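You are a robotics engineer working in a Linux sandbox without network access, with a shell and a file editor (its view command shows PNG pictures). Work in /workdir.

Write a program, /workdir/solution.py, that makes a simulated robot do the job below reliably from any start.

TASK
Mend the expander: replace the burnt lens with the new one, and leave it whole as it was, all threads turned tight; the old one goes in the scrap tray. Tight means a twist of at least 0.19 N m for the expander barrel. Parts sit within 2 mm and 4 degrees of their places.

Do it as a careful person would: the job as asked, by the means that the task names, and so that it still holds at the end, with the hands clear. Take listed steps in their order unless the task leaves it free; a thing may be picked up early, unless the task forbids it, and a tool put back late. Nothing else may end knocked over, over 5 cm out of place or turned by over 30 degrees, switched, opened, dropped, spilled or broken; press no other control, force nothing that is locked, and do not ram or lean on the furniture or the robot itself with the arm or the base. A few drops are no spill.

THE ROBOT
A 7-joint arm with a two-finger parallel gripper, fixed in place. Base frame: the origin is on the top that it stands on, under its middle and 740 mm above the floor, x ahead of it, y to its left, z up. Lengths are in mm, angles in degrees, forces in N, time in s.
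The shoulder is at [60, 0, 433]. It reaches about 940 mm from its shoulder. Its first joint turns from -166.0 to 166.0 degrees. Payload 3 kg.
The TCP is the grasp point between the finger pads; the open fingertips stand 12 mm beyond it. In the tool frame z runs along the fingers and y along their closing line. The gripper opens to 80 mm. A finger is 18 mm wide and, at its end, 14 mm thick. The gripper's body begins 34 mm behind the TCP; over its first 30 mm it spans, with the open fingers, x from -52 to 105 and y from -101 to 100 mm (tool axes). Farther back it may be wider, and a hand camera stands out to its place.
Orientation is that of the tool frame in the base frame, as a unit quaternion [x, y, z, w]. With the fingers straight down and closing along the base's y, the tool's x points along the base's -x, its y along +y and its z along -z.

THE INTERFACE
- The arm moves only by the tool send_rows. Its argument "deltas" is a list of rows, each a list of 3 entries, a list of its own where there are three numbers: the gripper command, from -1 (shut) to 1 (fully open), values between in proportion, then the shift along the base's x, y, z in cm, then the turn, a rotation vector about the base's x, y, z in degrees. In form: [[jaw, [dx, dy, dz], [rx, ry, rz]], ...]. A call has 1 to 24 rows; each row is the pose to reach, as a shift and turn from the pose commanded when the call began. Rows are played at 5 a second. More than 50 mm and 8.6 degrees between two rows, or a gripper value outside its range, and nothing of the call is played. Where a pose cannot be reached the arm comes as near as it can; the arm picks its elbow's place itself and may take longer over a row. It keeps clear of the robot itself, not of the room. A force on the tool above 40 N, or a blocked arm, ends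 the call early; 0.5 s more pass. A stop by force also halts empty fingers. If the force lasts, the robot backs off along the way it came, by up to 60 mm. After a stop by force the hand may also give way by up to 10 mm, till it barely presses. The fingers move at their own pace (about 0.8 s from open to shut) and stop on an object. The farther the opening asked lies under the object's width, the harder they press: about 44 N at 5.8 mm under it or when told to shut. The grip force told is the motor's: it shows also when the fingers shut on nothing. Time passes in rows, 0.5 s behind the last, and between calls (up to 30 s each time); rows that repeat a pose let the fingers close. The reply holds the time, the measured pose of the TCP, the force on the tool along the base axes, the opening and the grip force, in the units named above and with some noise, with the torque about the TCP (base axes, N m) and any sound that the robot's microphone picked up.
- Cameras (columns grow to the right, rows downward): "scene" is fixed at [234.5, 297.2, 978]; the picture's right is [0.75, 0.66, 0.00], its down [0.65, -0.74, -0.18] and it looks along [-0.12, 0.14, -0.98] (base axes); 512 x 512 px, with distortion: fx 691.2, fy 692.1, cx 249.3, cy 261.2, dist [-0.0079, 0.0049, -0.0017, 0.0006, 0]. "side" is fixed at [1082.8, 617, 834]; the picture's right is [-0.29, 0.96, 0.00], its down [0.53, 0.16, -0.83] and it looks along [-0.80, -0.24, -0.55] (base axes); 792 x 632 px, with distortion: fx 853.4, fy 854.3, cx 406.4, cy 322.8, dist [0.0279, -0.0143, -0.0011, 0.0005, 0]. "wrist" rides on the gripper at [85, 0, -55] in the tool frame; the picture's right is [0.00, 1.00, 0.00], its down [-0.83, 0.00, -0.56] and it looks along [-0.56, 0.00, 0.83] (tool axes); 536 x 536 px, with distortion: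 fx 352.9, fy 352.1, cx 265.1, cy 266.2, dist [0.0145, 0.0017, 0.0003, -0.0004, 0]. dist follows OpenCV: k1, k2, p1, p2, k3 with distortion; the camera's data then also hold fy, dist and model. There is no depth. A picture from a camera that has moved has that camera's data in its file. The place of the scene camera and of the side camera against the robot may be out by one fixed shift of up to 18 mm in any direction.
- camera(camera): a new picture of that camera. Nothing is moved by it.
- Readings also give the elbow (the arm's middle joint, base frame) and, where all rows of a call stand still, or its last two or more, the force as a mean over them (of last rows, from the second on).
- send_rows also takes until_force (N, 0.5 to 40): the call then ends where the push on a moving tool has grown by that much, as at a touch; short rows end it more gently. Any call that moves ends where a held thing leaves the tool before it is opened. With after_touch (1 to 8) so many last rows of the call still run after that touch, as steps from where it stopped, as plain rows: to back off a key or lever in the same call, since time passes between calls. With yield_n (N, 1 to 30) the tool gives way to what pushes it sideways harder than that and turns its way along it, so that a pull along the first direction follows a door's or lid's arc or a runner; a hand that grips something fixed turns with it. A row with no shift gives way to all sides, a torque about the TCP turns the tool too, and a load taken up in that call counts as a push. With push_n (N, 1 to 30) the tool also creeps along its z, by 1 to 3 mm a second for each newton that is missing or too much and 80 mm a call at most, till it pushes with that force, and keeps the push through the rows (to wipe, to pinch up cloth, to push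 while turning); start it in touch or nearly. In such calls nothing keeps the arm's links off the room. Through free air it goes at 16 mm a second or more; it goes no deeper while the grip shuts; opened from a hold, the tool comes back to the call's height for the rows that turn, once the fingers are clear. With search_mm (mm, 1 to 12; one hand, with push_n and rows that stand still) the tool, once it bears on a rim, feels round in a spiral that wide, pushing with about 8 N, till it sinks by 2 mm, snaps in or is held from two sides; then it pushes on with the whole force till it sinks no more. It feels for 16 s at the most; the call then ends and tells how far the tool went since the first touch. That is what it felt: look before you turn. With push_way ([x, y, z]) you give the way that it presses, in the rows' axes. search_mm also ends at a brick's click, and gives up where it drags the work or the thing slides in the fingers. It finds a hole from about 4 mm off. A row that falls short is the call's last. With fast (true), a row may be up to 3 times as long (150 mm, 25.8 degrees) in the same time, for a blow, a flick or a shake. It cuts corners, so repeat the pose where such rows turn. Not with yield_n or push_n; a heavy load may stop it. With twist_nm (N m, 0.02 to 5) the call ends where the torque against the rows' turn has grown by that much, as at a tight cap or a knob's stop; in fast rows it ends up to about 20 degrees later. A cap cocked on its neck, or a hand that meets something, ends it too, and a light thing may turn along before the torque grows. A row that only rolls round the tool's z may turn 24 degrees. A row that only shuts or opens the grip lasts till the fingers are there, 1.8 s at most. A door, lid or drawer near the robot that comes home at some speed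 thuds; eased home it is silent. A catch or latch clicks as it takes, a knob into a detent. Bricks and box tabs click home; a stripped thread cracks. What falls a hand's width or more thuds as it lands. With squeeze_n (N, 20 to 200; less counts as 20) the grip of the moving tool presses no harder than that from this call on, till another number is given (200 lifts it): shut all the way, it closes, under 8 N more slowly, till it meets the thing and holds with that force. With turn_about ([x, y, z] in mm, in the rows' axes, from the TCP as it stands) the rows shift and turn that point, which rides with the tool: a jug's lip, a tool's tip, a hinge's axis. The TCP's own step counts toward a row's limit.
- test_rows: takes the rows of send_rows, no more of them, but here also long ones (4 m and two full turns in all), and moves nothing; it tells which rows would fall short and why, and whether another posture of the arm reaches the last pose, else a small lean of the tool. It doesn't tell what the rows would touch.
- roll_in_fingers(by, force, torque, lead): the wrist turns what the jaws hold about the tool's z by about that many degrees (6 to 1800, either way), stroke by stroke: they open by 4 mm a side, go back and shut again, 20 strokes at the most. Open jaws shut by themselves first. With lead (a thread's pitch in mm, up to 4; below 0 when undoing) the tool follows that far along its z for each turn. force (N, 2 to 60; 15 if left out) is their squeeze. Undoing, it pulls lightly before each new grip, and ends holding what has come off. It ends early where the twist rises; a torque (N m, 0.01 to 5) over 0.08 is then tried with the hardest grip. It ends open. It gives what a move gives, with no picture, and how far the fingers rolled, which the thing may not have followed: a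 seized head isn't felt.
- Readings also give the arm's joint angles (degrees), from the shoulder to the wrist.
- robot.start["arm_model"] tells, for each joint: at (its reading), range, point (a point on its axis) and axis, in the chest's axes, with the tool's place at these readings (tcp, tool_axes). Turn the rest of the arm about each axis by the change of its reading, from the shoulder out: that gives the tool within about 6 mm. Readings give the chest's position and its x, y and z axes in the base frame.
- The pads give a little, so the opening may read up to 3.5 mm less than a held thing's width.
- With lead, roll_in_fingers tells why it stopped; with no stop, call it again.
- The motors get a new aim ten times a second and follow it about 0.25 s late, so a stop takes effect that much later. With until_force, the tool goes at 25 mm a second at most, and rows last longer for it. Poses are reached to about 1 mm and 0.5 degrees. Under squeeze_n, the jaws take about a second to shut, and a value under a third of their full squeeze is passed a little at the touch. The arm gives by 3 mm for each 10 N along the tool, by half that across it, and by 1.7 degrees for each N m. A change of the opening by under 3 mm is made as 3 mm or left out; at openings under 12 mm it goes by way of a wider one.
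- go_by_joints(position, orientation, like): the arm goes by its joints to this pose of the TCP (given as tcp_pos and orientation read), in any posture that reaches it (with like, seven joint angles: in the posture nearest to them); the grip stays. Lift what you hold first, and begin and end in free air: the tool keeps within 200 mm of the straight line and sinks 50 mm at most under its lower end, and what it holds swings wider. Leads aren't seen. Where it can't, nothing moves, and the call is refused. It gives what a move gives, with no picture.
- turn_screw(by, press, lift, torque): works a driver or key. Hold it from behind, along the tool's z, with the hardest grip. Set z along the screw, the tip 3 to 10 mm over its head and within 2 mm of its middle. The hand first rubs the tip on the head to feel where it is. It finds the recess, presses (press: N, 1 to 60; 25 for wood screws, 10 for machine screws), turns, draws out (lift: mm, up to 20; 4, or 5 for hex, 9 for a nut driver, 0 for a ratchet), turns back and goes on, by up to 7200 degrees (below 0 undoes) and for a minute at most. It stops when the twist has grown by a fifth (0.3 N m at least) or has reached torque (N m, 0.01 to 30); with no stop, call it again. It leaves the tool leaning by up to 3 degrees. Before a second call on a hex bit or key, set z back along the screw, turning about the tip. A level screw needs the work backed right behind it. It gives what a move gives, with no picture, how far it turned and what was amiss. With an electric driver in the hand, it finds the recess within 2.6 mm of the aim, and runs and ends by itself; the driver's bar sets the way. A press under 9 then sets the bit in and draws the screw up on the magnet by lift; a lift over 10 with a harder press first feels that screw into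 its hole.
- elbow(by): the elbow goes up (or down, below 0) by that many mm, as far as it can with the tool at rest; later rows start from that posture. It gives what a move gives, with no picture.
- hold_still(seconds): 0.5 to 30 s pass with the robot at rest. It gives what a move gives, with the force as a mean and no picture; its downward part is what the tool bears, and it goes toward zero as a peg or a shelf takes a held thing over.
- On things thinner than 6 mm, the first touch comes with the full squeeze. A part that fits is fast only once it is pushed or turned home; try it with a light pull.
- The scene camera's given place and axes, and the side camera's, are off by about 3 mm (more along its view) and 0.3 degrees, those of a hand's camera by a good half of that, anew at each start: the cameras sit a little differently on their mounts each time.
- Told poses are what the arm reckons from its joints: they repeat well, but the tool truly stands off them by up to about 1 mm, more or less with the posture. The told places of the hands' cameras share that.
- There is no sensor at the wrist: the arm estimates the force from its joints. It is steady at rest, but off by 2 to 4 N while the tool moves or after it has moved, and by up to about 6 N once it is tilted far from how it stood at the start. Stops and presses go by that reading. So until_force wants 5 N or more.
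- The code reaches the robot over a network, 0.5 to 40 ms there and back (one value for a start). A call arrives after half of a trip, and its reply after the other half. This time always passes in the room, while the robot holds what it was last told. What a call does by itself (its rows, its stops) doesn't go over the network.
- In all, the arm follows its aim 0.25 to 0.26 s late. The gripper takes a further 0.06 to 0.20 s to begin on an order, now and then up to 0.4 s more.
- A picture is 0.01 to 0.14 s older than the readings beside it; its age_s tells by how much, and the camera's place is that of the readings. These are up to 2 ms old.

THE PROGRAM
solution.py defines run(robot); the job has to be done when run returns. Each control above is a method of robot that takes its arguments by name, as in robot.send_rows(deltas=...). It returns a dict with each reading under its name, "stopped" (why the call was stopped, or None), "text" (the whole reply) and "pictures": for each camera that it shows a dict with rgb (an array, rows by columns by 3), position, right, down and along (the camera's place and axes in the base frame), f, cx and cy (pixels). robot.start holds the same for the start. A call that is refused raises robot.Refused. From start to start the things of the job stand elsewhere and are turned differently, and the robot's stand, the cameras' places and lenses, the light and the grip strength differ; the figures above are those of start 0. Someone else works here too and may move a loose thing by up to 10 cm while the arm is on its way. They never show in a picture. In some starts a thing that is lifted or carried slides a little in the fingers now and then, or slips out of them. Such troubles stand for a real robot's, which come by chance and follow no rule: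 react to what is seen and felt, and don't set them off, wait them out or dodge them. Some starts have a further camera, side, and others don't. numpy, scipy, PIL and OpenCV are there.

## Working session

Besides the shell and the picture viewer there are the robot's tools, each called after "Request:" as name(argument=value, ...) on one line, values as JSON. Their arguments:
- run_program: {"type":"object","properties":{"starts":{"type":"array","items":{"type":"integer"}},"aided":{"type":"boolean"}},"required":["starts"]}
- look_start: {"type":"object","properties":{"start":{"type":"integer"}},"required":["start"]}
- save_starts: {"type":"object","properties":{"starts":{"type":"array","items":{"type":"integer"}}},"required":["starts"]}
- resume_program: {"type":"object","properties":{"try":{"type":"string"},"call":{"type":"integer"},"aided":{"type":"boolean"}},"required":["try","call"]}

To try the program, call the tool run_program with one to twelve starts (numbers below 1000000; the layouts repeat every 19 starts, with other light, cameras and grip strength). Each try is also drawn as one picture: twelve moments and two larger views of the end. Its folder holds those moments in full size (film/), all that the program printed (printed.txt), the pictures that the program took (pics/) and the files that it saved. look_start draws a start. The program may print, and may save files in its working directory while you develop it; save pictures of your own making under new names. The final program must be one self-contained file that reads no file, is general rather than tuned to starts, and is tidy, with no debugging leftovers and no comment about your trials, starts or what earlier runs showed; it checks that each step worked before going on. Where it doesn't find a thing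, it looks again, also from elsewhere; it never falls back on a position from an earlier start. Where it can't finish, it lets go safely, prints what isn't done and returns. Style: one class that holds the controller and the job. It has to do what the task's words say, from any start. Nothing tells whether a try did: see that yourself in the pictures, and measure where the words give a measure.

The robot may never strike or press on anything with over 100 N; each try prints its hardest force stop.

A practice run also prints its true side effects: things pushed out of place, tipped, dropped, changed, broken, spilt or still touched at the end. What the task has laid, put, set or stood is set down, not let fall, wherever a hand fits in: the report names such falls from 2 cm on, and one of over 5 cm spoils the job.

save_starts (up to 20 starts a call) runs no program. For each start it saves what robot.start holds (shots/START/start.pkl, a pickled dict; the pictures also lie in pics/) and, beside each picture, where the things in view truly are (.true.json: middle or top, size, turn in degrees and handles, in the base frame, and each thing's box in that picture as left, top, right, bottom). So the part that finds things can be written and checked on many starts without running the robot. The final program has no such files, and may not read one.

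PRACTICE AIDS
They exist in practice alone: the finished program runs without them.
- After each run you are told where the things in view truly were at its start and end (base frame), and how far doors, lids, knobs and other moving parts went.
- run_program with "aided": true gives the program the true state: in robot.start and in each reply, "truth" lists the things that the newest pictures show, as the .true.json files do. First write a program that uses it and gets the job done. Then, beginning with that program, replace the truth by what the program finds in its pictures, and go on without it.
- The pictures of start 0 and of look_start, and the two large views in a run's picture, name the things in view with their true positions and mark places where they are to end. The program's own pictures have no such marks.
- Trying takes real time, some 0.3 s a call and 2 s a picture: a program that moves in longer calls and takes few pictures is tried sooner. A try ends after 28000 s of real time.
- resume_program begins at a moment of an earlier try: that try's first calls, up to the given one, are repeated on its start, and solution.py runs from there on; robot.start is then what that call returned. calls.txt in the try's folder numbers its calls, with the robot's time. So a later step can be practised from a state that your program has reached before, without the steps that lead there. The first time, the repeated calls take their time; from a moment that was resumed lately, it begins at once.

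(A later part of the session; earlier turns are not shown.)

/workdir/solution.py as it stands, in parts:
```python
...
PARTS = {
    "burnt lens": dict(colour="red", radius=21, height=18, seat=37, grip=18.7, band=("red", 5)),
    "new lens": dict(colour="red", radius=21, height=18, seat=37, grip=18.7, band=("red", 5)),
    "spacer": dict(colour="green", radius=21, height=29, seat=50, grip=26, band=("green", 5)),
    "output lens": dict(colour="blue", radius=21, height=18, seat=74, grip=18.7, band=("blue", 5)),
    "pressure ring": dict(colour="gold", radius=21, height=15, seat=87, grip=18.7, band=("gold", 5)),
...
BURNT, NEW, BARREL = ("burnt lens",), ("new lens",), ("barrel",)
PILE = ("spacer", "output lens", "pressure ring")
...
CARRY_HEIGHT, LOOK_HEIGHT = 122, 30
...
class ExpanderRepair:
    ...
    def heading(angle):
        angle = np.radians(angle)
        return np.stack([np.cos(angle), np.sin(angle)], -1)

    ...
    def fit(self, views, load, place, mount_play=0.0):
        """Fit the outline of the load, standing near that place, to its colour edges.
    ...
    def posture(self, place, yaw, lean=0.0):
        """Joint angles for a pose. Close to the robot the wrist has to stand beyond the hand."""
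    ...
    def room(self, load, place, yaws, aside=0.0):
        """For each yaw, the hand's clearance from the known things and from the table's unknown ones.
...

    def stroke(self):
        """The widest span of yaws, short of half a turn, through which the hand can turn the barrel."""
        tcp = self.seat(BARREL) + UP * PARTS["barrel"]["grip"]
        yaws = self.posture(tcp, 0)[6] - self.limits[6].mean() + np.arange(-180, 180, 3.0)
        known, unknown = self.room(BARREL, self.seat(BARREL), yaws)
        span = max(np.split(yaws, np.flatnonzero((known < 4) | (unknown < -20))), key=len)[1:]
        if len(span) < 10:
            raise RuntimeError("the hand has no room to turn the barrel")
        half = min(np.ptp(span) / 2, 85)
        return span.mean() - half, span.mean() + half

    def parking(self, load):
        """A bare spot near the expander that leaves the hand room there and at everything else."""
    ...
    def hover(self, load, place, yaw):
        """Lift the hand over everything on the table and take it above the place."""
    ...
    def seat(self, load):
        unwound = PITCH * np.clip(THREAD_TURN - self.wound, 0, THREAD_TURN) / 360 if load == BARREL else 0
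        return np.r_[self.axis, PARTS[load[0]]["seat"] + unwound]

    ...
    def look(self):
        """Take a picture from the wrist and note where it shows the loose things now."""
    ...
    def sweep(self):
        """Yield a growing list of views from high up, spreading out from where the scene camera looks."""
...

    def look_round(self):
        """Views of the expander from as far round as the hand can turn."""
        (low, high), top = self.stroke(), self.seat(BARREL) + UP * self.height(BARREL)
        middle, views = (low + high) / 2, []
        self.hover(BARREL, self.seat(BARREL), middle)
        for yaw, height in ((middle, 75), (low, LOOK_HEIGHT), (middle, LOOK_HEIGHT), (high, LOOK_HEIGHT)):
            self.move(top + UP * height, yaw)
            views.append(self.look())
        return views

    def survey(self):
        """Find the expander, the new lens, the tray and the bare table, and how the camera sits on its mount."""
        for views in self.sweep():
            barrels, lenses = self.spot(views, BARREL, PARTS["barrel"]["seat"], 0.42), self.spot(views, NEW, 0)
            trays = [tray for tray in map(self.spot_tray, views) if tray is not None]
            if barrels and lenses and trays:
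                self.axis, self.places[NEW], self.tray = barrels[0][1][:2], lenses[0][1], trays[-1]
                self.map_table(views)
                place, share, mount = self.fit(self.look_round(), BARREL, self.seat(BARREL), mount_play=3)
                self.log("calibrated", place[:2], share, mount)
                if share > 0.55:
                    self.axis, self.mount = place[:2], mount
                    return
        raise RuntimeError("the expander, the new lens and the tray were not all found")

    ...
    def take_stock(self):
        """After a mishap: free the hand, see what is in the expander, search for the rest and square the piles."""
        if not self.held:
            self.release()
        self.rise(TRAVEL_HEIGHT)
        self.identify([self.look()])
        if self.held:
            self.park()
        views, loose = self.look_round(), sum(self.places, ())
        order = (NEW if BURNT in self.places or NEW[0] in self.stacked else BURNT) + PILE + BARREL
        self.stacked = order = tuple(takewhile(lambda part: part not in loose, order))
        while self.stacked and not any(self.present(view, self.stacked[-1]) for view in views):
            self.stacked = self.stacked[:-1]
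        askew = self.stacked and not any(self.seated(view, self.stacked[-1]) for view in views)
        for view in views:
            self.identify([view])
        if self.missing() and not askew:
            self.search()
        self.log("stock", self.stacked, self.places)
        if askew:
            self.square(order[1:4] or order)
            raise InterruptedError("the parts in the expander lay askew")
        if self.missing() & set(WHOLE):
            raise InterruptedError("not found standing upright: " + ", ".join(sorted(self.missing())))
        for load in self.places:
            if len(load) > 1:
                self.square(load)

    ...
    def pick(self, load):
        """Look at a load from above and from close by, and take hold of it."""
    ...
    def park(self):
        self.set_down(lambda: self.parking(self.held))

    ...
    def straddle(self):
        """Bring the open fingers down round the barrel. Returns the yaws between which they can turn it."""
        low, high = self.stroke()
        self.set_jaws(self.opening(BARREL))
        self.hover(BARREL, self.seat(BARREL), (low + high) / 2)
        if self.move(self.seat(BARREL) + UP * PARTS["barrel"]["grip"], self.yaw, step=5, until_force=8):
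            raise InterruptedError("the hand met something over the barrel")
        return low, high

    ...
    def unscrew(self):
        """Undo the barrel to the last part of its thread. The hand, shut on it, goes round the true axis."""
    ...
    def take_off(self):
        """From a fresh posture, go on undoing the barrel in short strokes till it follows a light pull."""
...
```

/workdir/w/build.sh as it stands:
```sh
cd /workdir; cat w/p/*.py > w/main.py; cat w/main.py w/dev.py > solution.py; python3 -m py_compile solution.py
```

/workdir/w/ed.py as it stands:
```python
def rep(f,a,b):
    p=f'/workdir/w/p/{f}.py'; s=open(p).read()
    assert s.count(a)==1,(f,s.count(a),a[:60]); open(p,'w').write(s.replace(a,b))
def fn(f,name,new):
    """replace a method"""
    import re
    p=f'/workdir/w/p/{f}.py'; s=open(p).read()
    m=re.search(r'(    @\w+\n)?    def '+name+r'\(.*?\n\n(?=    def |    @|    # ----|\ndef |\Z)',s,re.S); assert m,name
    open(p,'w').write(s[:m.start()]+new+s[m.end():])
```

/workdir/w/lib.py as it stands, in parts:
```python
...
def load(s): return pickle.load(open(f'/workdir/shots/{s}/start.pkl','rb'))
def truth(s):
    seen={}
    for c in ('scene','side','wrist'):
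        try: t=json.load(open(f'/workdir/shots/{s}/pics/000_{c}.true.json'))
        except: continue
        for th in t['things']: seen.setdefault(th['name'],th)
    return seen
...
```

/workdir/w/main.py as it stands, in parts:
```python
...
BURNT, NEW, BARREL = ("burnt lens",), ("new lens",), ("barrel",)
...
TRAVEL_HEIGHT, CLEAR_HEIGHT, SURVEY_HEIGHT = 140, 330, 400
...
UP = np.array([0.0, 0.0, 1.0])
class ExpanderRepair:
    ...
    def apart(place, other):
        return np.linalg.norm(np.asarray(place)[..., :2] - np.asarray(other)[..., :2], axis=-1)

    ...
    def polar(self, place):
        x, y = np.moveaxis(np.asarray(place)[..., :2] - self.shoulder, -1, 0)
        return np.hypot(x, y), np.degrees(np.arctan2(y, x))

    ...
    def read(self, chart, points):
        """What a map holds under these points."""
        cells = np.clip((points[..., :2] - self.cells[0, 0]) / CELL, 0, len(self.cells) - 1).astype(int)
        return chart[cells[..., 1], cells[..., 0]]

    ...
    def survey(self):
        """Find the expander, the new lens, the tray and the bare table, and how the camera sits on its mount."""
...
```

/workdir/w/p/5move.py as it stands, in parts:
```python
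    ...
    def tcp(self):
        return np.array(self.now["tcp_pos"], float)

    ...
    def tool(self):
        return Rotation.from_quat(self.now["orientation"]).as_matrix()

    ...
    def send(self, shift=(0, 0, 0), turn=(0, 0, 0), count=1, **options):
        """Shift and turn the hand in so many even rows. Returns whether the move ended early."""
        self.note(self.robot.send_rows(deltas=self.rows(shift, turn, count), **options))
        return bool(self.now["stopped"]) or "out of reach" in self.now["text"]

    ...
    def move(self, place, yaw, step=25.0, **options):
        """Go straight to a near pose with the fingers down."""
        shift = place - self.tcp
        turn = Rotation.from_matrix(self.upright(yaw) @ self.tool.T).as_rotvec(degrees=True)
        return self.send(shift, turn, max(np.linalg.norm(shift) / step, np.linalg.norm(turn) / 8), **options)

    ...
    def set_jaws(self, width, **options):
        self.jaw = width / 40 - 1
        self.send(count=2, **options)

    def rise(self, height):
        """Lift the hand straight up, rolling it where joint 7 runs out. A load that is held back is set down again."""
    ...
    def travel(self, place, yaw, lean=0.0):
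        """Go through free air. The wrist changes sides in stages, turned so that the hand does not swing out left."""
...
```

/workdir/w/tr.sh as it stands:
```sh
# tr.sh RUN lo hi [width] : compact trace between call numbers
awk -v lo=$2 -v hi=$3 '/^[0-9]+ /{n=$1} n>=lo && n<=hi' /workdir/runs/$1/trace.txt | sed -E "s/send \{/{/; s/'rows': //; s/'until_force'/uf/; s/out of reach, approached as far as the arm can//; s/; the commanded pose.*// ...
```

View /workdir/w/a.png

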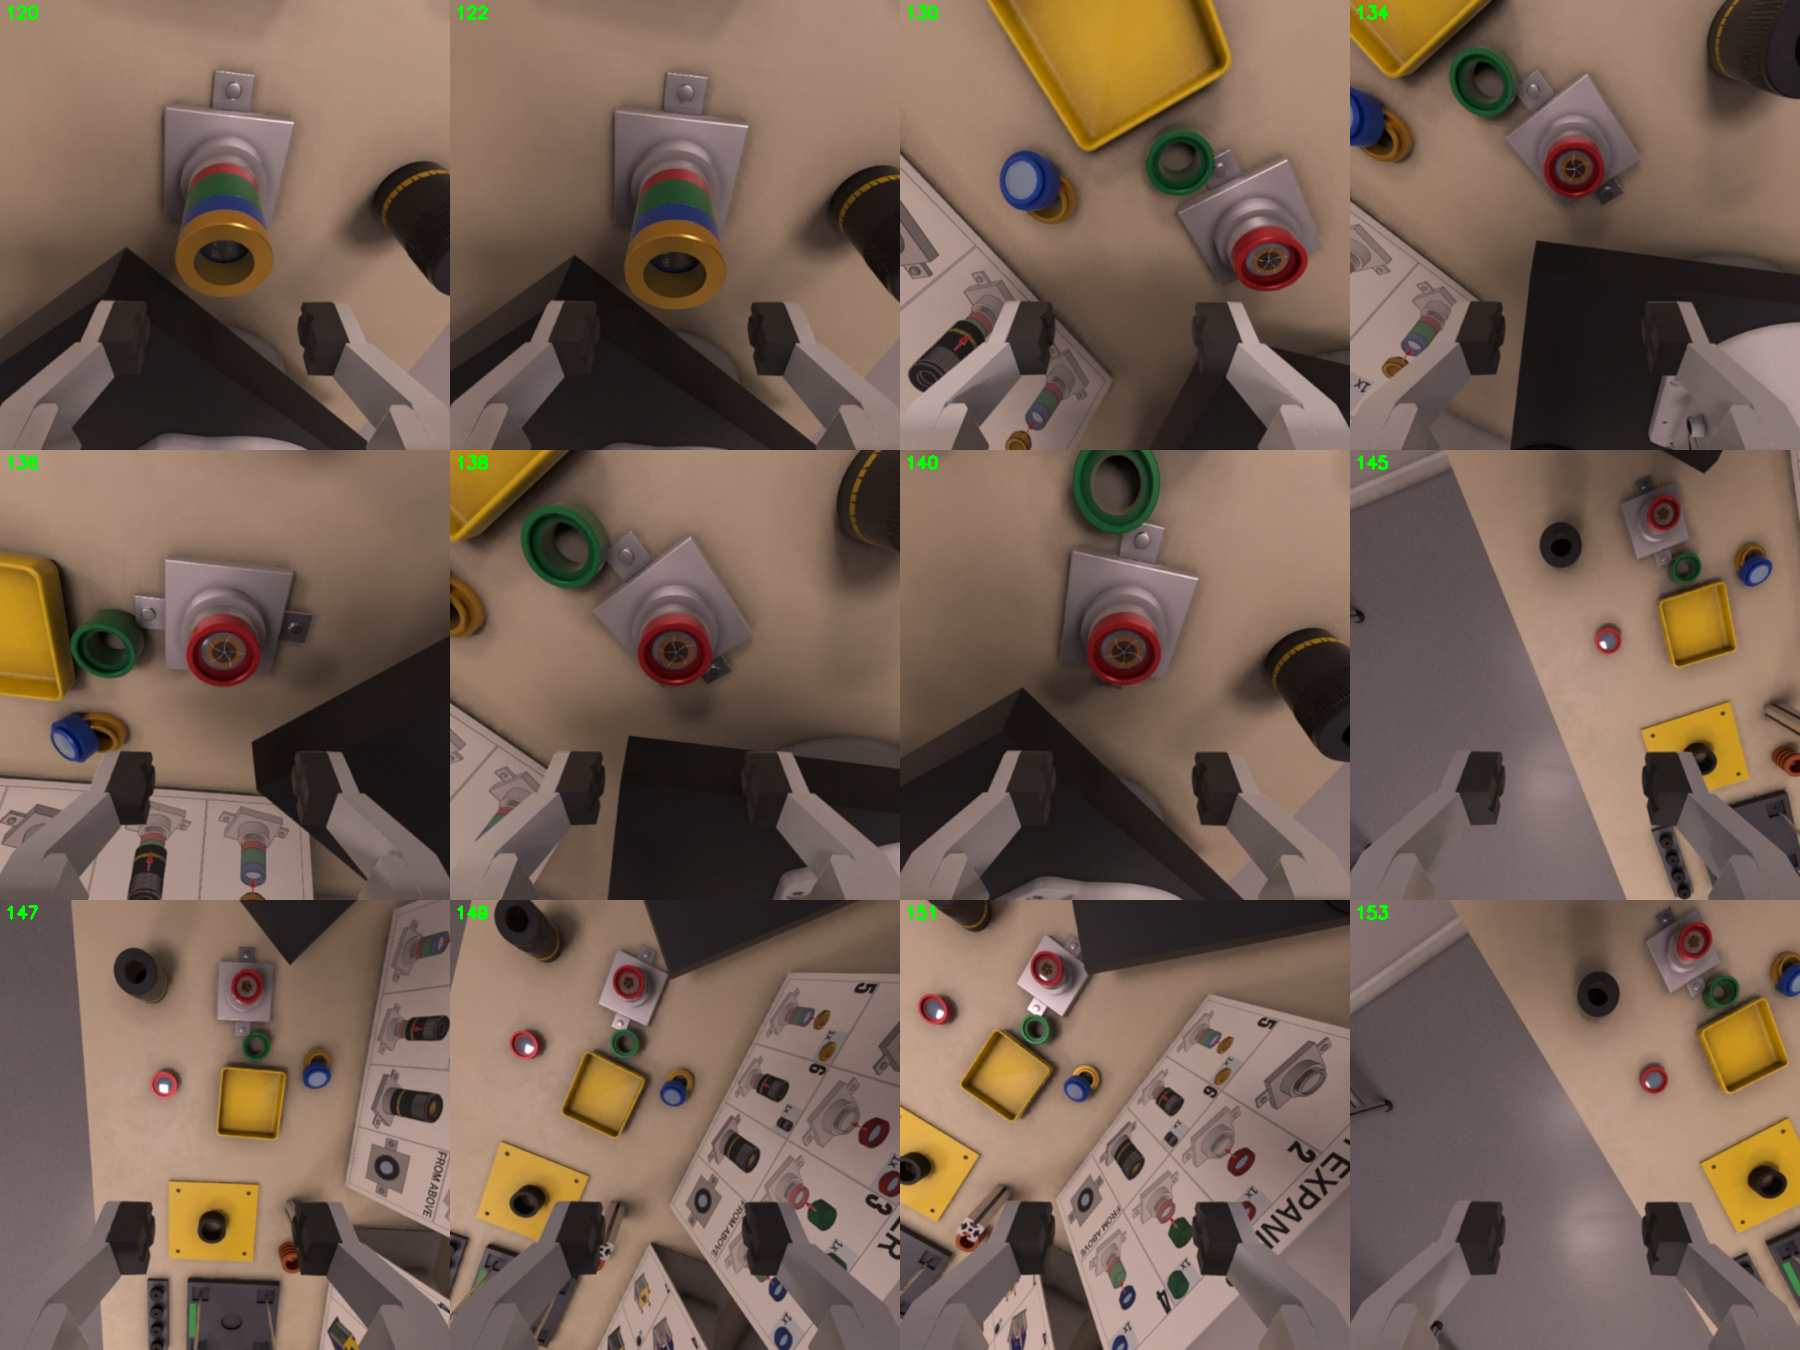

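```bash
cd /workdir; cp -r w/p w/p_v1; cat w/exp.sh; cat w/lib.py | head -30; python3 - <<'E'
import json,glob,pickle
f=sorted(glob.glob('/workdir/shots/*/pics/*wrist*.true.json'))[0]; print(f); print(open(f).read()[:900])
s=pickle.load(open('/workdir/shots/0/start.pkl','rb')); print(s['arm_model']['range'])
E
grep -n "_run = run" -A3 w/dev.py | head; python3 - <<'E'
import cv2,glob,numpy as np
fs=sorted(glob.glob('/workdir/runs/049_start129/film/*'));print(len(fs),fs[:3], cv2.imread(fs[0]).shape)
E
```

```text
# usage: sh w/exp.sh START < tail
cd /workdir; cat w/p/*.py > w/main.py; cat w/main.py w/dev.py - > solution.py
python3 - $1 <<'E'
import sys
s=open('/workdir/solution.py').read()
s=s.replace('robot.start["arm_model"]','MODEL').replace("class ExpanderRepair:","import pickle\nS0=pickle.load(open('/workdir/shots/%s/start.pkl','rb')); MODEL=S0['arm_model']\nclass ExpanderRepair:"%sys.argv[1]).replace('+ robot.start["chest position"], self.tool\n','+ robot.start["chest position"], Rotation.from_quat(S0["orientation"]).as_matrix()\n')
open('/workdir/solution.py','w').write(s)
E
import pickle,json,cv2,numpy as np
def load(s): return pickle.load(open(f'/workdir/shots/{s}/start.pkl','rb'))
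def truth(s):
    seen={}
    for c in ('scene','side','wrist'):
        try: t=json.load(open(f'/workdir/shots/{s}/pics/000_{c}.true.json'))
        except: continue
        for th in t['things']: seen.setdefault(th['name'],th)
    return seen
def proj(p,X):
    X=np.asarray(X,float); d=X-np.asarray(p['position'])
    z=d@np.asarray(p['along']); x=d@np.asarray(p['right'])/z; y=d@np.asarray(p['down'])/z
    k1,k2,p1,p2,k3=p.get('dist',[0]*5); r2=x*x+y*y; g=1+k1*r2+k2*r2**2+k3*r2**3
    xd=x*g+2*p1*x*y+p2*(r2+2*x*x); yd=y*g+p1*(r2+2*y*y)+2*p2*x*y
    return np.stack([p['f']*xd+p['cx'],p.get('fy',p['f'])*yd+p['cy']],-1)
def ortho(p,z,x0,x1,y0,y1,res=1.0):
    xs=np.arange(x0,x1,res); ys=np.arange(y1,y0,-res)
    X,Y=np.meshgrid(xs,ys); uv=proj(p,np.stack([X,Y,np.full_like(X,z)],-1)).astype(np.float32)
    return cv2.remap(p['rgb'],uv[...,0],uv[...,1],cv2.INTER_LINEAR)
/workdir/shots/0/pics/000_wrist.true.json
{"time_s": 0.0, "things": [{"name": "new lens", "centre": [234.0, 335.0, 9.0], "size": [42.0, 42.0, 18.0], "yaw": 35.0, "tilt": 0, "foot_top_z": [0.0, 18.0], "box": [350, -7, 396, 16]}, {"name": "output lens", "centre": [94.0, 302.0, 83.0], "size": [42.0, 42.0, 18.0], "yaw": 45.0, "tilt": 0, "foot_top_z": [74.0, 92.0]}, {"name": "pressure ring", "centre": [94.0, 302.0, 95.0], "size": [42.0, 42.0, 15.0], "yaw": 45.0, "tilt": 0, "foot_top_z": [87.0, 102.0]}, {"name": "expander barrel", "centre": [94.0, 302.0, 69.0], "size": [54.0, 54.0, 77.0], "yaw": 45.0, "tilt": 0, "foot_top_z": [30.0, 108.0]}, {"name": "exp scrap", "top": [122.0, 473.0, 4.0], "size": [104.0, 94.0], "yaw": 52.0}]}
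[[-164.0, 164.0], [-99.0, 99.0], [-164.0, 164.0], [6.0, 174.0], [-164.0, 164.0], [-33.0, 179.0], [-209.0, 119.0]]
36:_run = run
37-def _log(self, *a):
38-    a = [round(float(v), 2) if isinstance(v, (float, np.floating)) else v for v in a]
39-    print('  #', *a, file=self.robot.f)
12 ['/workdir/runs/049_start129/film/00_0s.png', '/workdir/runs/049_start129/film/01_22s.png', '/workdir/runs/049_start129/film/02_41s.png'] (400, 640, 3)
```

```bash
cd /workdir; sh w/exp.sh 2 <<'E'

def _run(robot):
    e = ExpanderRepair(robot); e.move(np.r_[e.tcp[:2], CLEAR_HEIGHT], e.yaw); e.survey()
    pickle.dump({k: v for k, v in e.__dict__.items() if k not in ('robot', 'now', 'cells')}, open('state%d.pkl' % robot.n, 'wb'))
    sp = e.cells[::4, ::4].reshape(-1, 2); r, b = e.polar(sp)
    sc = np.minimum.reduce([e.read(e.table_map, sp), e.apart(sp, e.tray) - 70, e.apart(sp, e.axis) - 60, e.apart(sp, e.places[NEW]) - 25]) - 1000 * ((r < 420) | (r > 540))
    spot = sp[sc.argmax()]; yaw = b[sc.argmax()]; print(spot, sc.max(), yaw)
    e.set_jaws(42); e.rise(160); e.travel(np.r_[spot, 160], yaw)
    lean = 0
    for new in (-20, -28, -35, 0, 45, 55, 62, 70, 80):
        e.send(np.r_[spot, 110] - e.tcp, count=5)
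        e.send(turn=(new - lean) * e.tool[:, 1], count=abs(new - lean) / 5); lean = new
        if 'out of reach' in e.now['text']: print('reach', lean); break
        e.send(-50 * UP, count=10, until_force=6) or e.send(-24 * UP, count=16, until_force=6) or e.send(-26 * UP, count=17, until_force=6)
        print(lean, np.degrees(np.arccos(-e.tool[2, 2])).round(1), e.tcp, e.now['stopped'] and e.now['stopped'][:30], e.now['wrist_torque'], e.now['joint angles'], e.now['elbow'])
        if lean in (-28, 62): robot.camera(camera='scene')
    e.send(80 * UP, count=5)
E
```

```text
(no output)
```

Request:
run_program(starts=[2], aided=true)

```text
start 2: the program ran to its end; ended at 106 s after 52 calls; force stops 0; side effects: none; picture: runs/050_start2/film.png
truly, at the start (base frame, mm): new lens middle [262.0, -25.0, 9.0], turned 94.0 degrees; output lens middle [280.0, 47.0, 83.0], turned 0.0 degrees; pressure ring middle [280.0, 47.0, 95.0], turned 0.0 degrees; expander barrel middle [280.0, 47.0, 69.0], turned 0.0 degrees; exp scrap top [495.0, 92.0, 4.0], turned -2.0 degrees; scrap tray middle [495.0, 92.0, 13.0], turned -2.0 degrees; slotted post middle [635.0, 157.0, 55.0], turned -2.0 degrees; guard roof middle [670.0, 12.0, 16.0], turned 0.0 degrees; beam dump middle [725.0, 157.0, 18.0], turned 0.0 degrees
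truly, at the end (base frame, mm): new lens middle [262.0, -25.0, 9.0], turned 94.0 degrees; output lens middle [280.0, 47.0, 83.0], turned 0.0 degrees; pressure ring middle [280.0, 47.0, 95.0], turned 0.0 degrees; expander barrel middle [280.0, 47.0, 69.0], turned 0.0 degrees; exp scrap top [495.0, 92.0, 4.0], turned -2.0 degrees; slotted post middle [635.0, 157.0, 55.0], turned -2.0 degrees; scrap tray middle [495.0, 92.0, 13.0], turned -2.0 degrees; beam dump middle [725.0, 157.0, 18.0], turned 0.0 degrees; guard roof middle [670.0, 12.0, 16.0], turned 0.0 degrees; expander leaflet middle [156.0, 348.0, 133.0], turned -7.0 degrees; guard leaflet middle [883.0, 336.0, 133.0], turned 0.0 degrees
[512.1  292.08] 131.20636039372923 32.86317554470773
-20 19.7 [512.3 291.8  14.2] stopped in row 17: the force o [-0.07, -0.14, 0.13] [29.7, 52.4, 3.0, 104.8, -3.9, 42.6, -177.5] [318.9, 152.9, 560.0]
-28 28.0 [511.9 292.9  14.7] stopped in row 17: the force o [-0.11, -0.01, 0.12] [28.9, 56.1, 4.2, 96.7, -4.5, 55.4, -177.2] [327.0, 154.0, 540.9]
-35 34.6 [512.8 291.6  14.8] stopped in row 17: the force o [-0.14, -0.05, 0.15] [28.0, 60.0, 5.4, 89.0, -5.3, 66.0, -177.0] [333.9, 155.0, 520.0]
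  ! 43 send 60  hing, up to 37 N', 'hardest press of base, trunk or arm so far: 36 N']
  ! 44 send 35  ['hardest press of base, trunk or arm so far: 36 N']
  ! 45 send 12  ['hardest press of base, trunk or arm so far: 36 N']
0 0.0 [512.  293.   11.8] None [0.1, 0.08, 0.01] [29.1, 49.0, 2.5, 119.3, -9.1, 11.9, -173.1] [313.9, 145.0, 577.8]
  ! 46 send 108  ['hardest press of base, trunk or arm so far: 36 N']
  ! 47 send 108  ['hardest press of base, trunk or arm so far: 36 N']
  ! 48 send 58  ['hardest press of base, trunk or arm so far: 36 N']
  ! 49 send 44  and 0.0 degrees)', 'hardest press of base, trunk or arm so far: 36 N']
45 45.0 [512.3 291.7  43.9] None [0.28, 0.28, 0.05] [-45.2, 87.6, 55.2, 126.2, -164.2, 44.5, -92.5] [332.1, -177.1, 399.0]
  ! 50 send 109  ['hardest press of base, trunk or arm so far: 36 N']
  ! 51 send 110  and 5.0 degrees)', 'hardest press of base, trunk or arm so far: 36 N']
reach 55
  ! 52 send 190  ['hardest press of base, trunk or arm so far: 36 N']
```

```bash
cd /workdir; sh w/tr.sh 050_start2 38 52 330; python3 - <<'E'
import cv2,glob,numpy as np
fs=sorted(glob.glob('/workdir/runs/050_start2/film/*'))[6:]+glob.glob('/workdir/runs/050_start2/pics/0[1-9]*scene.png')+glob.glob('/workdir/runs/050_start2/pics/00[1-9]*scene.png')
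ims=[cv2.resize(cv2.imread(f),(560,350)) for f in fs][:9]
while len(ims)%3: ims.append(ims[0]*0)
cv2.imwrite('/workdir/w/a.png',np.vstack([np.hstack(ims[i:i+3]) for i in range(0,len(ims),3)]));print([f.split('/')[-1] for f in fs])
E
```

```text
38 {uf: 6,(10,0.05,[-0.0,-0.0,-50.0])} R68 t70.3 p[512.3,291.5,59.8] yaw 32.8 tilt 34.6 F[-2.9,0.2,0.8] w42.0 0.0 q[28,53,5,93,-4,68,-177]  
39 {uf: 6,(16,0.05,[-0.0,-0.0,-24.0])} R71 t74.0 p[512.4,291.5,35.3] yaw 32.8 tilt 34.6 F[-2.0,0.1,1.2] w42.0 0.2 q[28,57,5,91,-4,67,-177]  
40 {uf: 6,(17,0.05,[-0.0,-0.0,-26.0])} R74 t77.9 p[512.8,291.6,14.8] yaw 32.8 tilt 34.6 F[-2.0,0.2,1.2] w42.0 0.0 q[28,60,5,89,-5,66,-177] stopped in row 17: FORCE
41 {(5,0.05,[-0.7,0.5,95.2])} R75 t79.5 p[510.9,291.7,110.1] yaw 32.7 tilt 35.0 F[-2.0,-0.3,-1.9] w42.0 0.2 q[26,47,7,96,-5,72,-176]  
42 {(7,0.05,[0.0,0.0,0.0],[18.9,-29.5,-0.1])} R77 t81.4 p[510.9,292.0,110.6] yaw 32.8 tilt 0.1 F[-0.2,-0.1,-1.4] w42.0 0.0 q[26,33,5,126,-8,20,-173]  
43 {uf: 6,(10,0.05,[-0.0,-0.0,-50.0])} R79 t83.9 p[511.5,292.0,59.7] yaw 32.8 tilt 0.2 F[-1.7,-0.2,-0.4] w42.0 0.1 q[27,41,4,123,-10,15,-172]  ['the forearm leant on something,up to 37 N','hardest press of base,trunk or arm so far: 36 N']
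44 {uf: 6,(16,0.05,[-0.0,-0.0,-24.0])} R81 t87.7 p[511.6,292.0,35.3] yaw 32.8 tilt 0.2 F[-1.3,0.2,0.8] w42.0 0.1 q[27,45,3,121,-11,13,-171]  ['hardest press of base,trunk or arm so far: 36 N']
45 {uf: 6,(17,0.05,[-0.0,-0.0,-26.0])} R84 t91.6 p[512.0,293.0,11.8] yaw 32.8 tilt 0.0 F[0.3,0.0,3.8] w42.0 0.0 q[29,49,2,119,-9,11,-173]  ['hardest press of base,trunk or arm so far: 36 N']
46 {(5,0.05,[0.1,-0.9,98.2])} R85 t93.1 p[511.6,290.9,108.4] yaw 32.8 tilt 0.0 F[-1.4,1.3,-3.5] w42.0 0.2 q[25,33,5,126,-9,19,-173]  ['hardest press of base,trunk or arm so far: 36 N']
47 {(9,0.05,[0.0,0.0,0.0],[24.4,-37.8,0.0])} R88 t96.9 p[511.7,291.3,108.1] yaw 32.5 tilt 45.1 F[2.4,-2.5,-0.5] w42.0 0.1 q[-36,63,55,130,-157,37,-73]  ['hardest press of base,trunk or arm so far: 36 N']
48 {uf: 6,(10,0.05,[-0.0,-0.0,-50.0])} R90 t99.4 p[511.5,291.4,58.0] yaw 32.5 tilt 45.0 F[0.3,-0.4,0.9] w42.0 0.0 q[-33,70,50,126,-163,39,-72]  ['hardest press of base,trunk or arm so far: 36 N']
49 {uf: 6,(16,0.05,[-0.0,-0.0,-24.0])} R92 t102.3 p[512.3,291.7,43.9] yaw 32.5 tilt 45.0 F[2.1,-1.1,-1.2] w42.0 0.2 q[-45,87,55,126,-164,44,-92]  [': row 12 (row 12: joint 5 at its end (1 is at the shoulder); short by 4.0 mm and 0.0 degrees)','hardest press of base,trunk or arm so far: 36 N']
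50 {(5,0.05,[-0.2,0.4,66.1])} R93 t103.8 p[512.6,292.2,109.3] yaw 32.6 tilt 44.7 F[2.6,-0.4,-2.7] w42.0 0.1 q[-45,77,60,132,-155,43,-91]  ['hardest press of base,trunk or arm so far: 36 N']
51 {(2,0.05,[0.0,0.0,0.0],[5.4,-8.4,-0.0])} R94 t104.8 p[512.8,292.4,110.0] yaw 32.7 tilt 49.6 F[3.6,0.0,-2.2] w42.0 0.1 q[-48,81,60,133,-163,45,-90]  [': row 2 (row 2: joint 5 at its end (1 is at the shoulder); short by 0.0 mm and 5.0 degrees)','hardest press of base,trunk or arm so far: 36 N']
52 {(5,0.05,[0.0,0.0,80.0])} R96 t106.3 p[512.1,291.7,189.7] yaw 32.8 tilt 49.5 F[2.2,-1.1,-0.9] w42.0 0.0 q[-53,74,69,139,-152,45,-93]  ['hardest press of base,trunk or arm so far: 36 N']
['06_61s.png', '07_74s.png', '08_79s.png', '09_93s.png', '10_99s.png', '11_106s.png', '044_scene.png']
```

View /workdir/w/a.png

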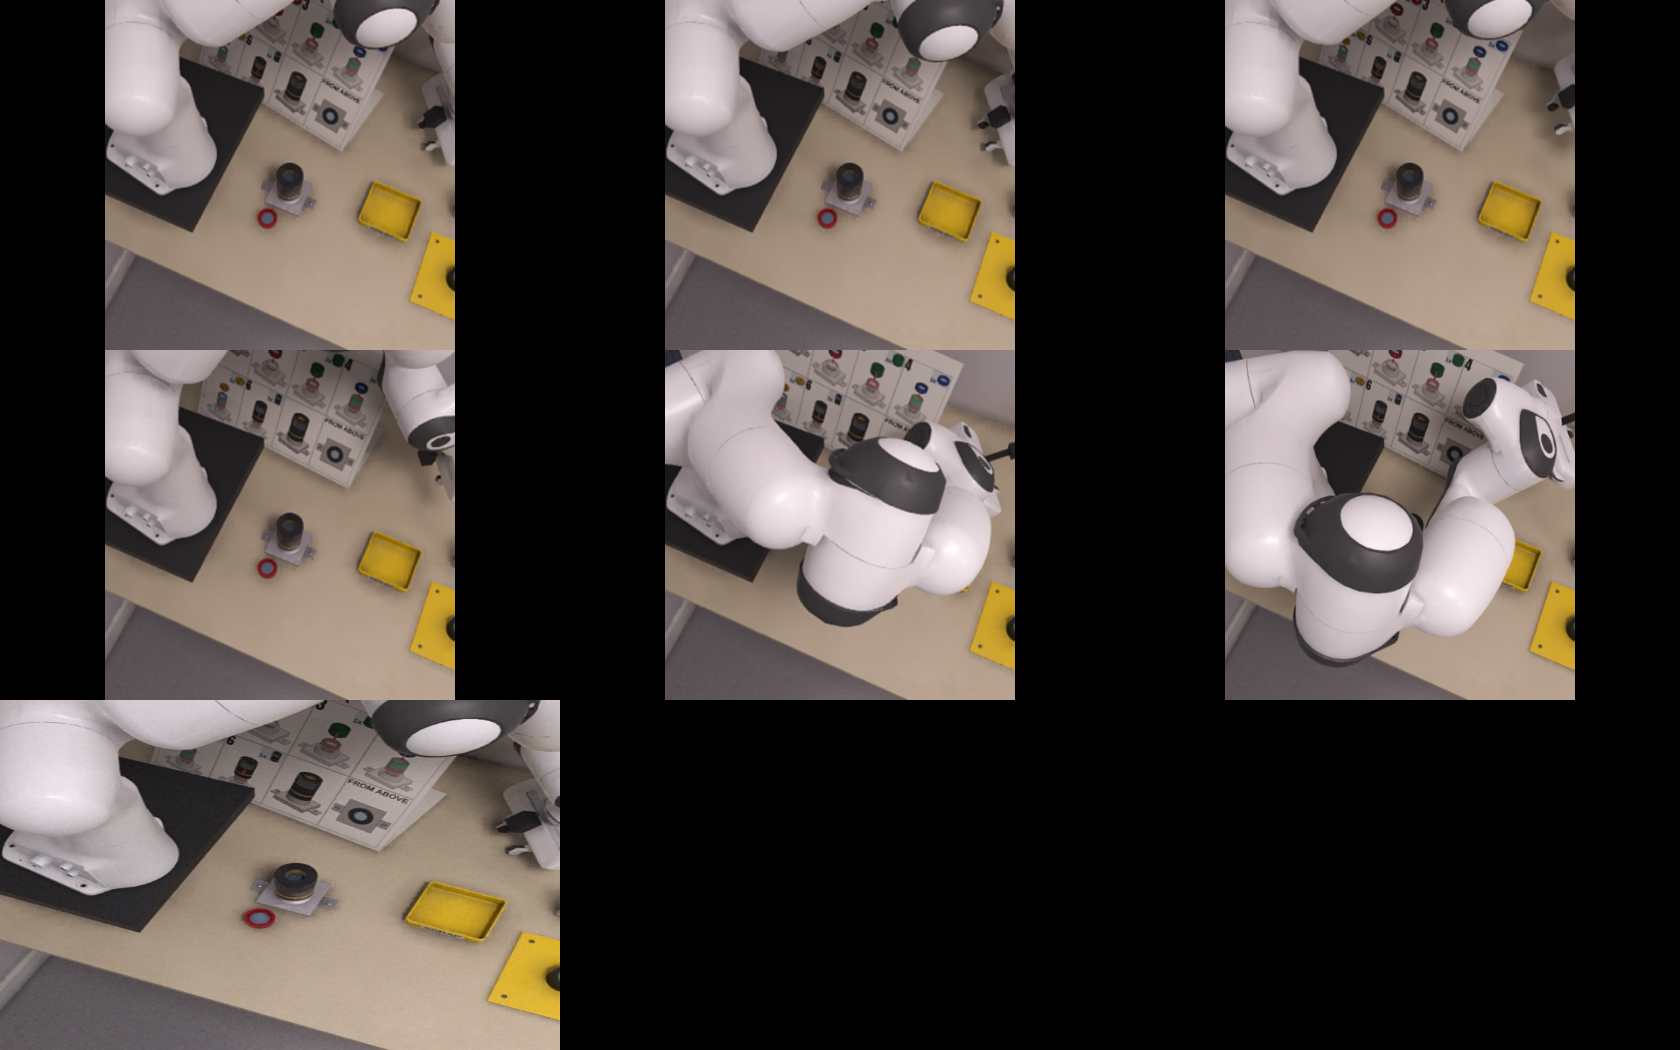

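```bash
cd /workdir; ls runs/050_start2/*.pkl; sh w/exp.sh 2 <<'E'

def _run(robot):
    import glob
    e = ExpanderRepair(robot); e.__dict__.update(pickle.load(open(glob.glob('/workdir/runs/050_start2/state*.pkl')[0], 'rb')))
    spot = np.array([390., -70]); b = e.polar(spot)[1]
    e.set_jaws(42); e.rise(160)
    for lean in (-35, -40, -45, 55, 62, 68, 75):
        e.travel(np.r_[spot, 120], b + (180 if lean > 0 else 0), lean)
        e.send(-60 * UP, count=10, until_force=6) or e.send(-24 * UP, count=16, until_force=6) or e.send(-24 * UP, count=16, until_force=6)
        print(lean, np.degrees(np.arccos(-e.tool[2, 2])).round(1), e.tcp, e.now['stopped'] and e.now['stopped'][:20], e.now['wrist_torque'], np.array(e.now['joint angles']).astype(int))
        if lean in (-40, 68): robot.camera(camera='scene'); robot.camera(camera='wrist')
        e.rise(120)
E
```

```text
runs/050_start2/log.pkl
runs/050_start2/state19.pkl
```

Request:
resume_program(try="050_start2", call=19, aided=true)

```text
start 2: the program ran to its end; ended at 124 s after 42 calls; force stops 0; side effects: none; picture: runs/051_start2/film.png
truly, at the start (base frame, mm): new lens middle [262.0, -25.0, 9.0], turned 94.0 degrees; output lens middle [280.0, 47.0, 83.0], turned 0.0 degrees; pressure ring middle [280.0, 47.0, 95.0], turned 0.0 degrees; expander barrel middle [280.0, 47.0, 69.0], turned 0.0 degrees; exp scrap top [495.0, 92.0, 4.0], turned -2.0 degrees; scrap tray middle [495.0, 92.0, 13.0], turned -2.0 degrees; slotted post middle [635.0, 157.0, 55.0], turned -2.0 degrees; guard roof middle [670.0, 12.0, 16.0], turned 0.0 degrees; beam dump middle [725.0, 157.0, 18.0], turned 0.0 degrees
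truly, at the end (base frame, mm): new lens middle [262.0, -25.0, 9.0], turned 94.0 degrees; output lens middle [280.0, 47.0, 83.0], turned 0.0 degrees; pressure ring middle [280.0, 47.0, 95.0], turned 0.0 degrees; expander barrel middle [280.0, 47.0, 69.0], turned 0.0 degrees; exp scrap top [495.0, 92.0, 4.0], turned -2.0 degrees; scrap tray middle [495.0, 92.0, 13.0], turned -2.0 degrees; guard roof middle [670.0, 12.0, 16.0], turned 0.0 degrees; slotted post middle [635.0, 157.0, 55.0], turned -2.0 degrees
-35 34.9 [390.7 -70.2  15. ] stopped in row 16: t [0.01, 0.1, 0.15] [ -13   42    0  133   -1   39 -179]
-40 39.8 [390.3 -70.   23.1] stopped in row 11: t [-0.1, 0.21, 0.2] [ -13   42    1  130   -1   46 -179]
-45 44.7 [390.2 -69.7  31.9] stopped in row 5: th [-0.11, 0.19, 0.22] [ -12   43    0  127    0   54 -179]
55 55.0 [390.8 -69.8  16.5] stopped in row 15: t [-0.13, 0.18, 0.3] [-11  51   0 117   0  66   0]
62 61.8 [390.1 -70.   24.2] stopped in row 10: t [-0.08, 0.33, 0.35] [-12  54   0 111   0  76   0]
68 67.9 [391.  -70.3  31.2] stopped in row 5: th [-0.05, 0.25, 0.21] [-11  57   0 106   0  84   0]
75 74.6 [390.3 -70.1  38. ] stopped in row 16: t [-0.1, 0.18, 0.26] [-11  60   0 101   0  92   0]
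```

```bash
cd /workdir/w; cat > e.py <<'E'
from ed import *
rep('4room','''    def stroke(self):
        """The widest span of yaws, short of half a turn, through which the hand can turn the barrel."""
        tcp = self.seat(BARREL) + UP * PARTS["barrel"]["grip"]
        yaws = self.posture(tcp, 0)[6] - self.limits[6].mean() + np.arange(-180, 180, 3.0)
        known, unknown = self.room(BARREL, self.seat(BARREL), yaws)
''','''    def stroke(self, place):
        """The widest span of yaws, short of half a turn, through which the hand can turn a barrel at that place."""
        tcp = place + UP * PARTS["barrel"]["grip"]
        yaws = self.posture(tcp, 0)[6] - self.limits[6].mean() + np.arange(-180, 180, 3.0)
        known, unknown = self.room(BARREL, place, yaws)
''')
rep('4room','"the hand has no room to turn the barrel"','"the hand has no room to turn"')
rep('7job','low, high = self.stroke()','low, high = self.stroke(self.seat(BARREL))')
fn('6find','look_round','''    def look_round(self, place):
        """Views of a place, with room for a barrel on it, from as far round as the hand can turn."""
        (low, high), top = self.stroke(place), place + UP * self.height(BARREL)
        middle, views = (low + high) / 2, []
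        self.hover(BARREL, place, middle)
        for yaw, height in ((middle, 75), (low, LOOK_HEIGHT), (middle, LOOK_HEIGHT), (high, LOOK_HEIGHT)):
            self.move(top + UP * height, yaw)
            views.append(self.look())
        return views

''')
rep('6find','''                place, share, mount = self.fit(self.look_round(), BARREL, self.seat(BARREL), mount_play=3)
''','''                seat = self.seat(BARREL)
                place, share, mount = self.fit(self.look_round(seat), BARREL, seat, mount_play=3)
''')
rep('6find','self.look_round(), sum','self.look_round(self.seat(BARREL)), sum')
E
python3 e.py; cat > scat.py <<'E'

NM = {'spacer': 'spacer tube', 'output lens': 'output lens', 'pressure ring': 'pressure ring', 'burnt lens': 'burnt lens', 'barrel': 'expander barrel', 'new lens': 'new lens'}
def _run(robot):
    e = ExpanderRepair(robot); rng = np.random.default_rng(int(robot.start['pictures']['wrist']['rgb'].sum() % 100000))
    e.move(np.r_[e.tcp[:2], CLEAR_HEIGHT], e.yaw); e.survey(); e.unscrew(); e.take_off()
    def throw():
        load = e.held; goal = e.parking(load); e.rise(CARRY_HEIGHT - e.hang[2]); e.held = None
        way = np.r_[(goal - e.tcp)[:2], 0]; n = 8; k = rng.integers(1, 5)
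        rows = e.rows(way * 0.9, np.r_[rng.uniform(0, 10) * e.heading(rng.uniform(0, 360)), 0], n)
        for r in rows[k:]: r[0] = 0.9
        e.jaw = 0.9; e.now = robot.send_rows(deltas=rows); e.now = robot.hold_still(seconds=2)
        return load
    if rng.random() < 0.25: load = throw()
    else: e.park(); e.pick(PILE); load = throw()
    for views in e.sweep(): break
    print('  # swept', robot.n, file=robot.f)
    pickle.dump({k: v for k, v in e.__dict__.items() if k not in ('robot', 'now', 'cells')}, open('state%d.pkl' % robot.n, 'wb'))
    for part in load:
        t = robot.truth[NM[part]]; print(part, t['centre'], t['tilt'], end='; ')
        if t['centre'][2] < 0 or e.polar(t['centre'])[0] < 200: continue
        try: e.look_round(np.r_[t['centre'][:2], 30]); print('  # examined', part, robot.n, file=robot.f)
        except Exception as err: print(err, end=' ')
    print()
E
cd ..; sh w/build.sh; cat w/scat.py >> solution.py
```

```text
(no output)
```

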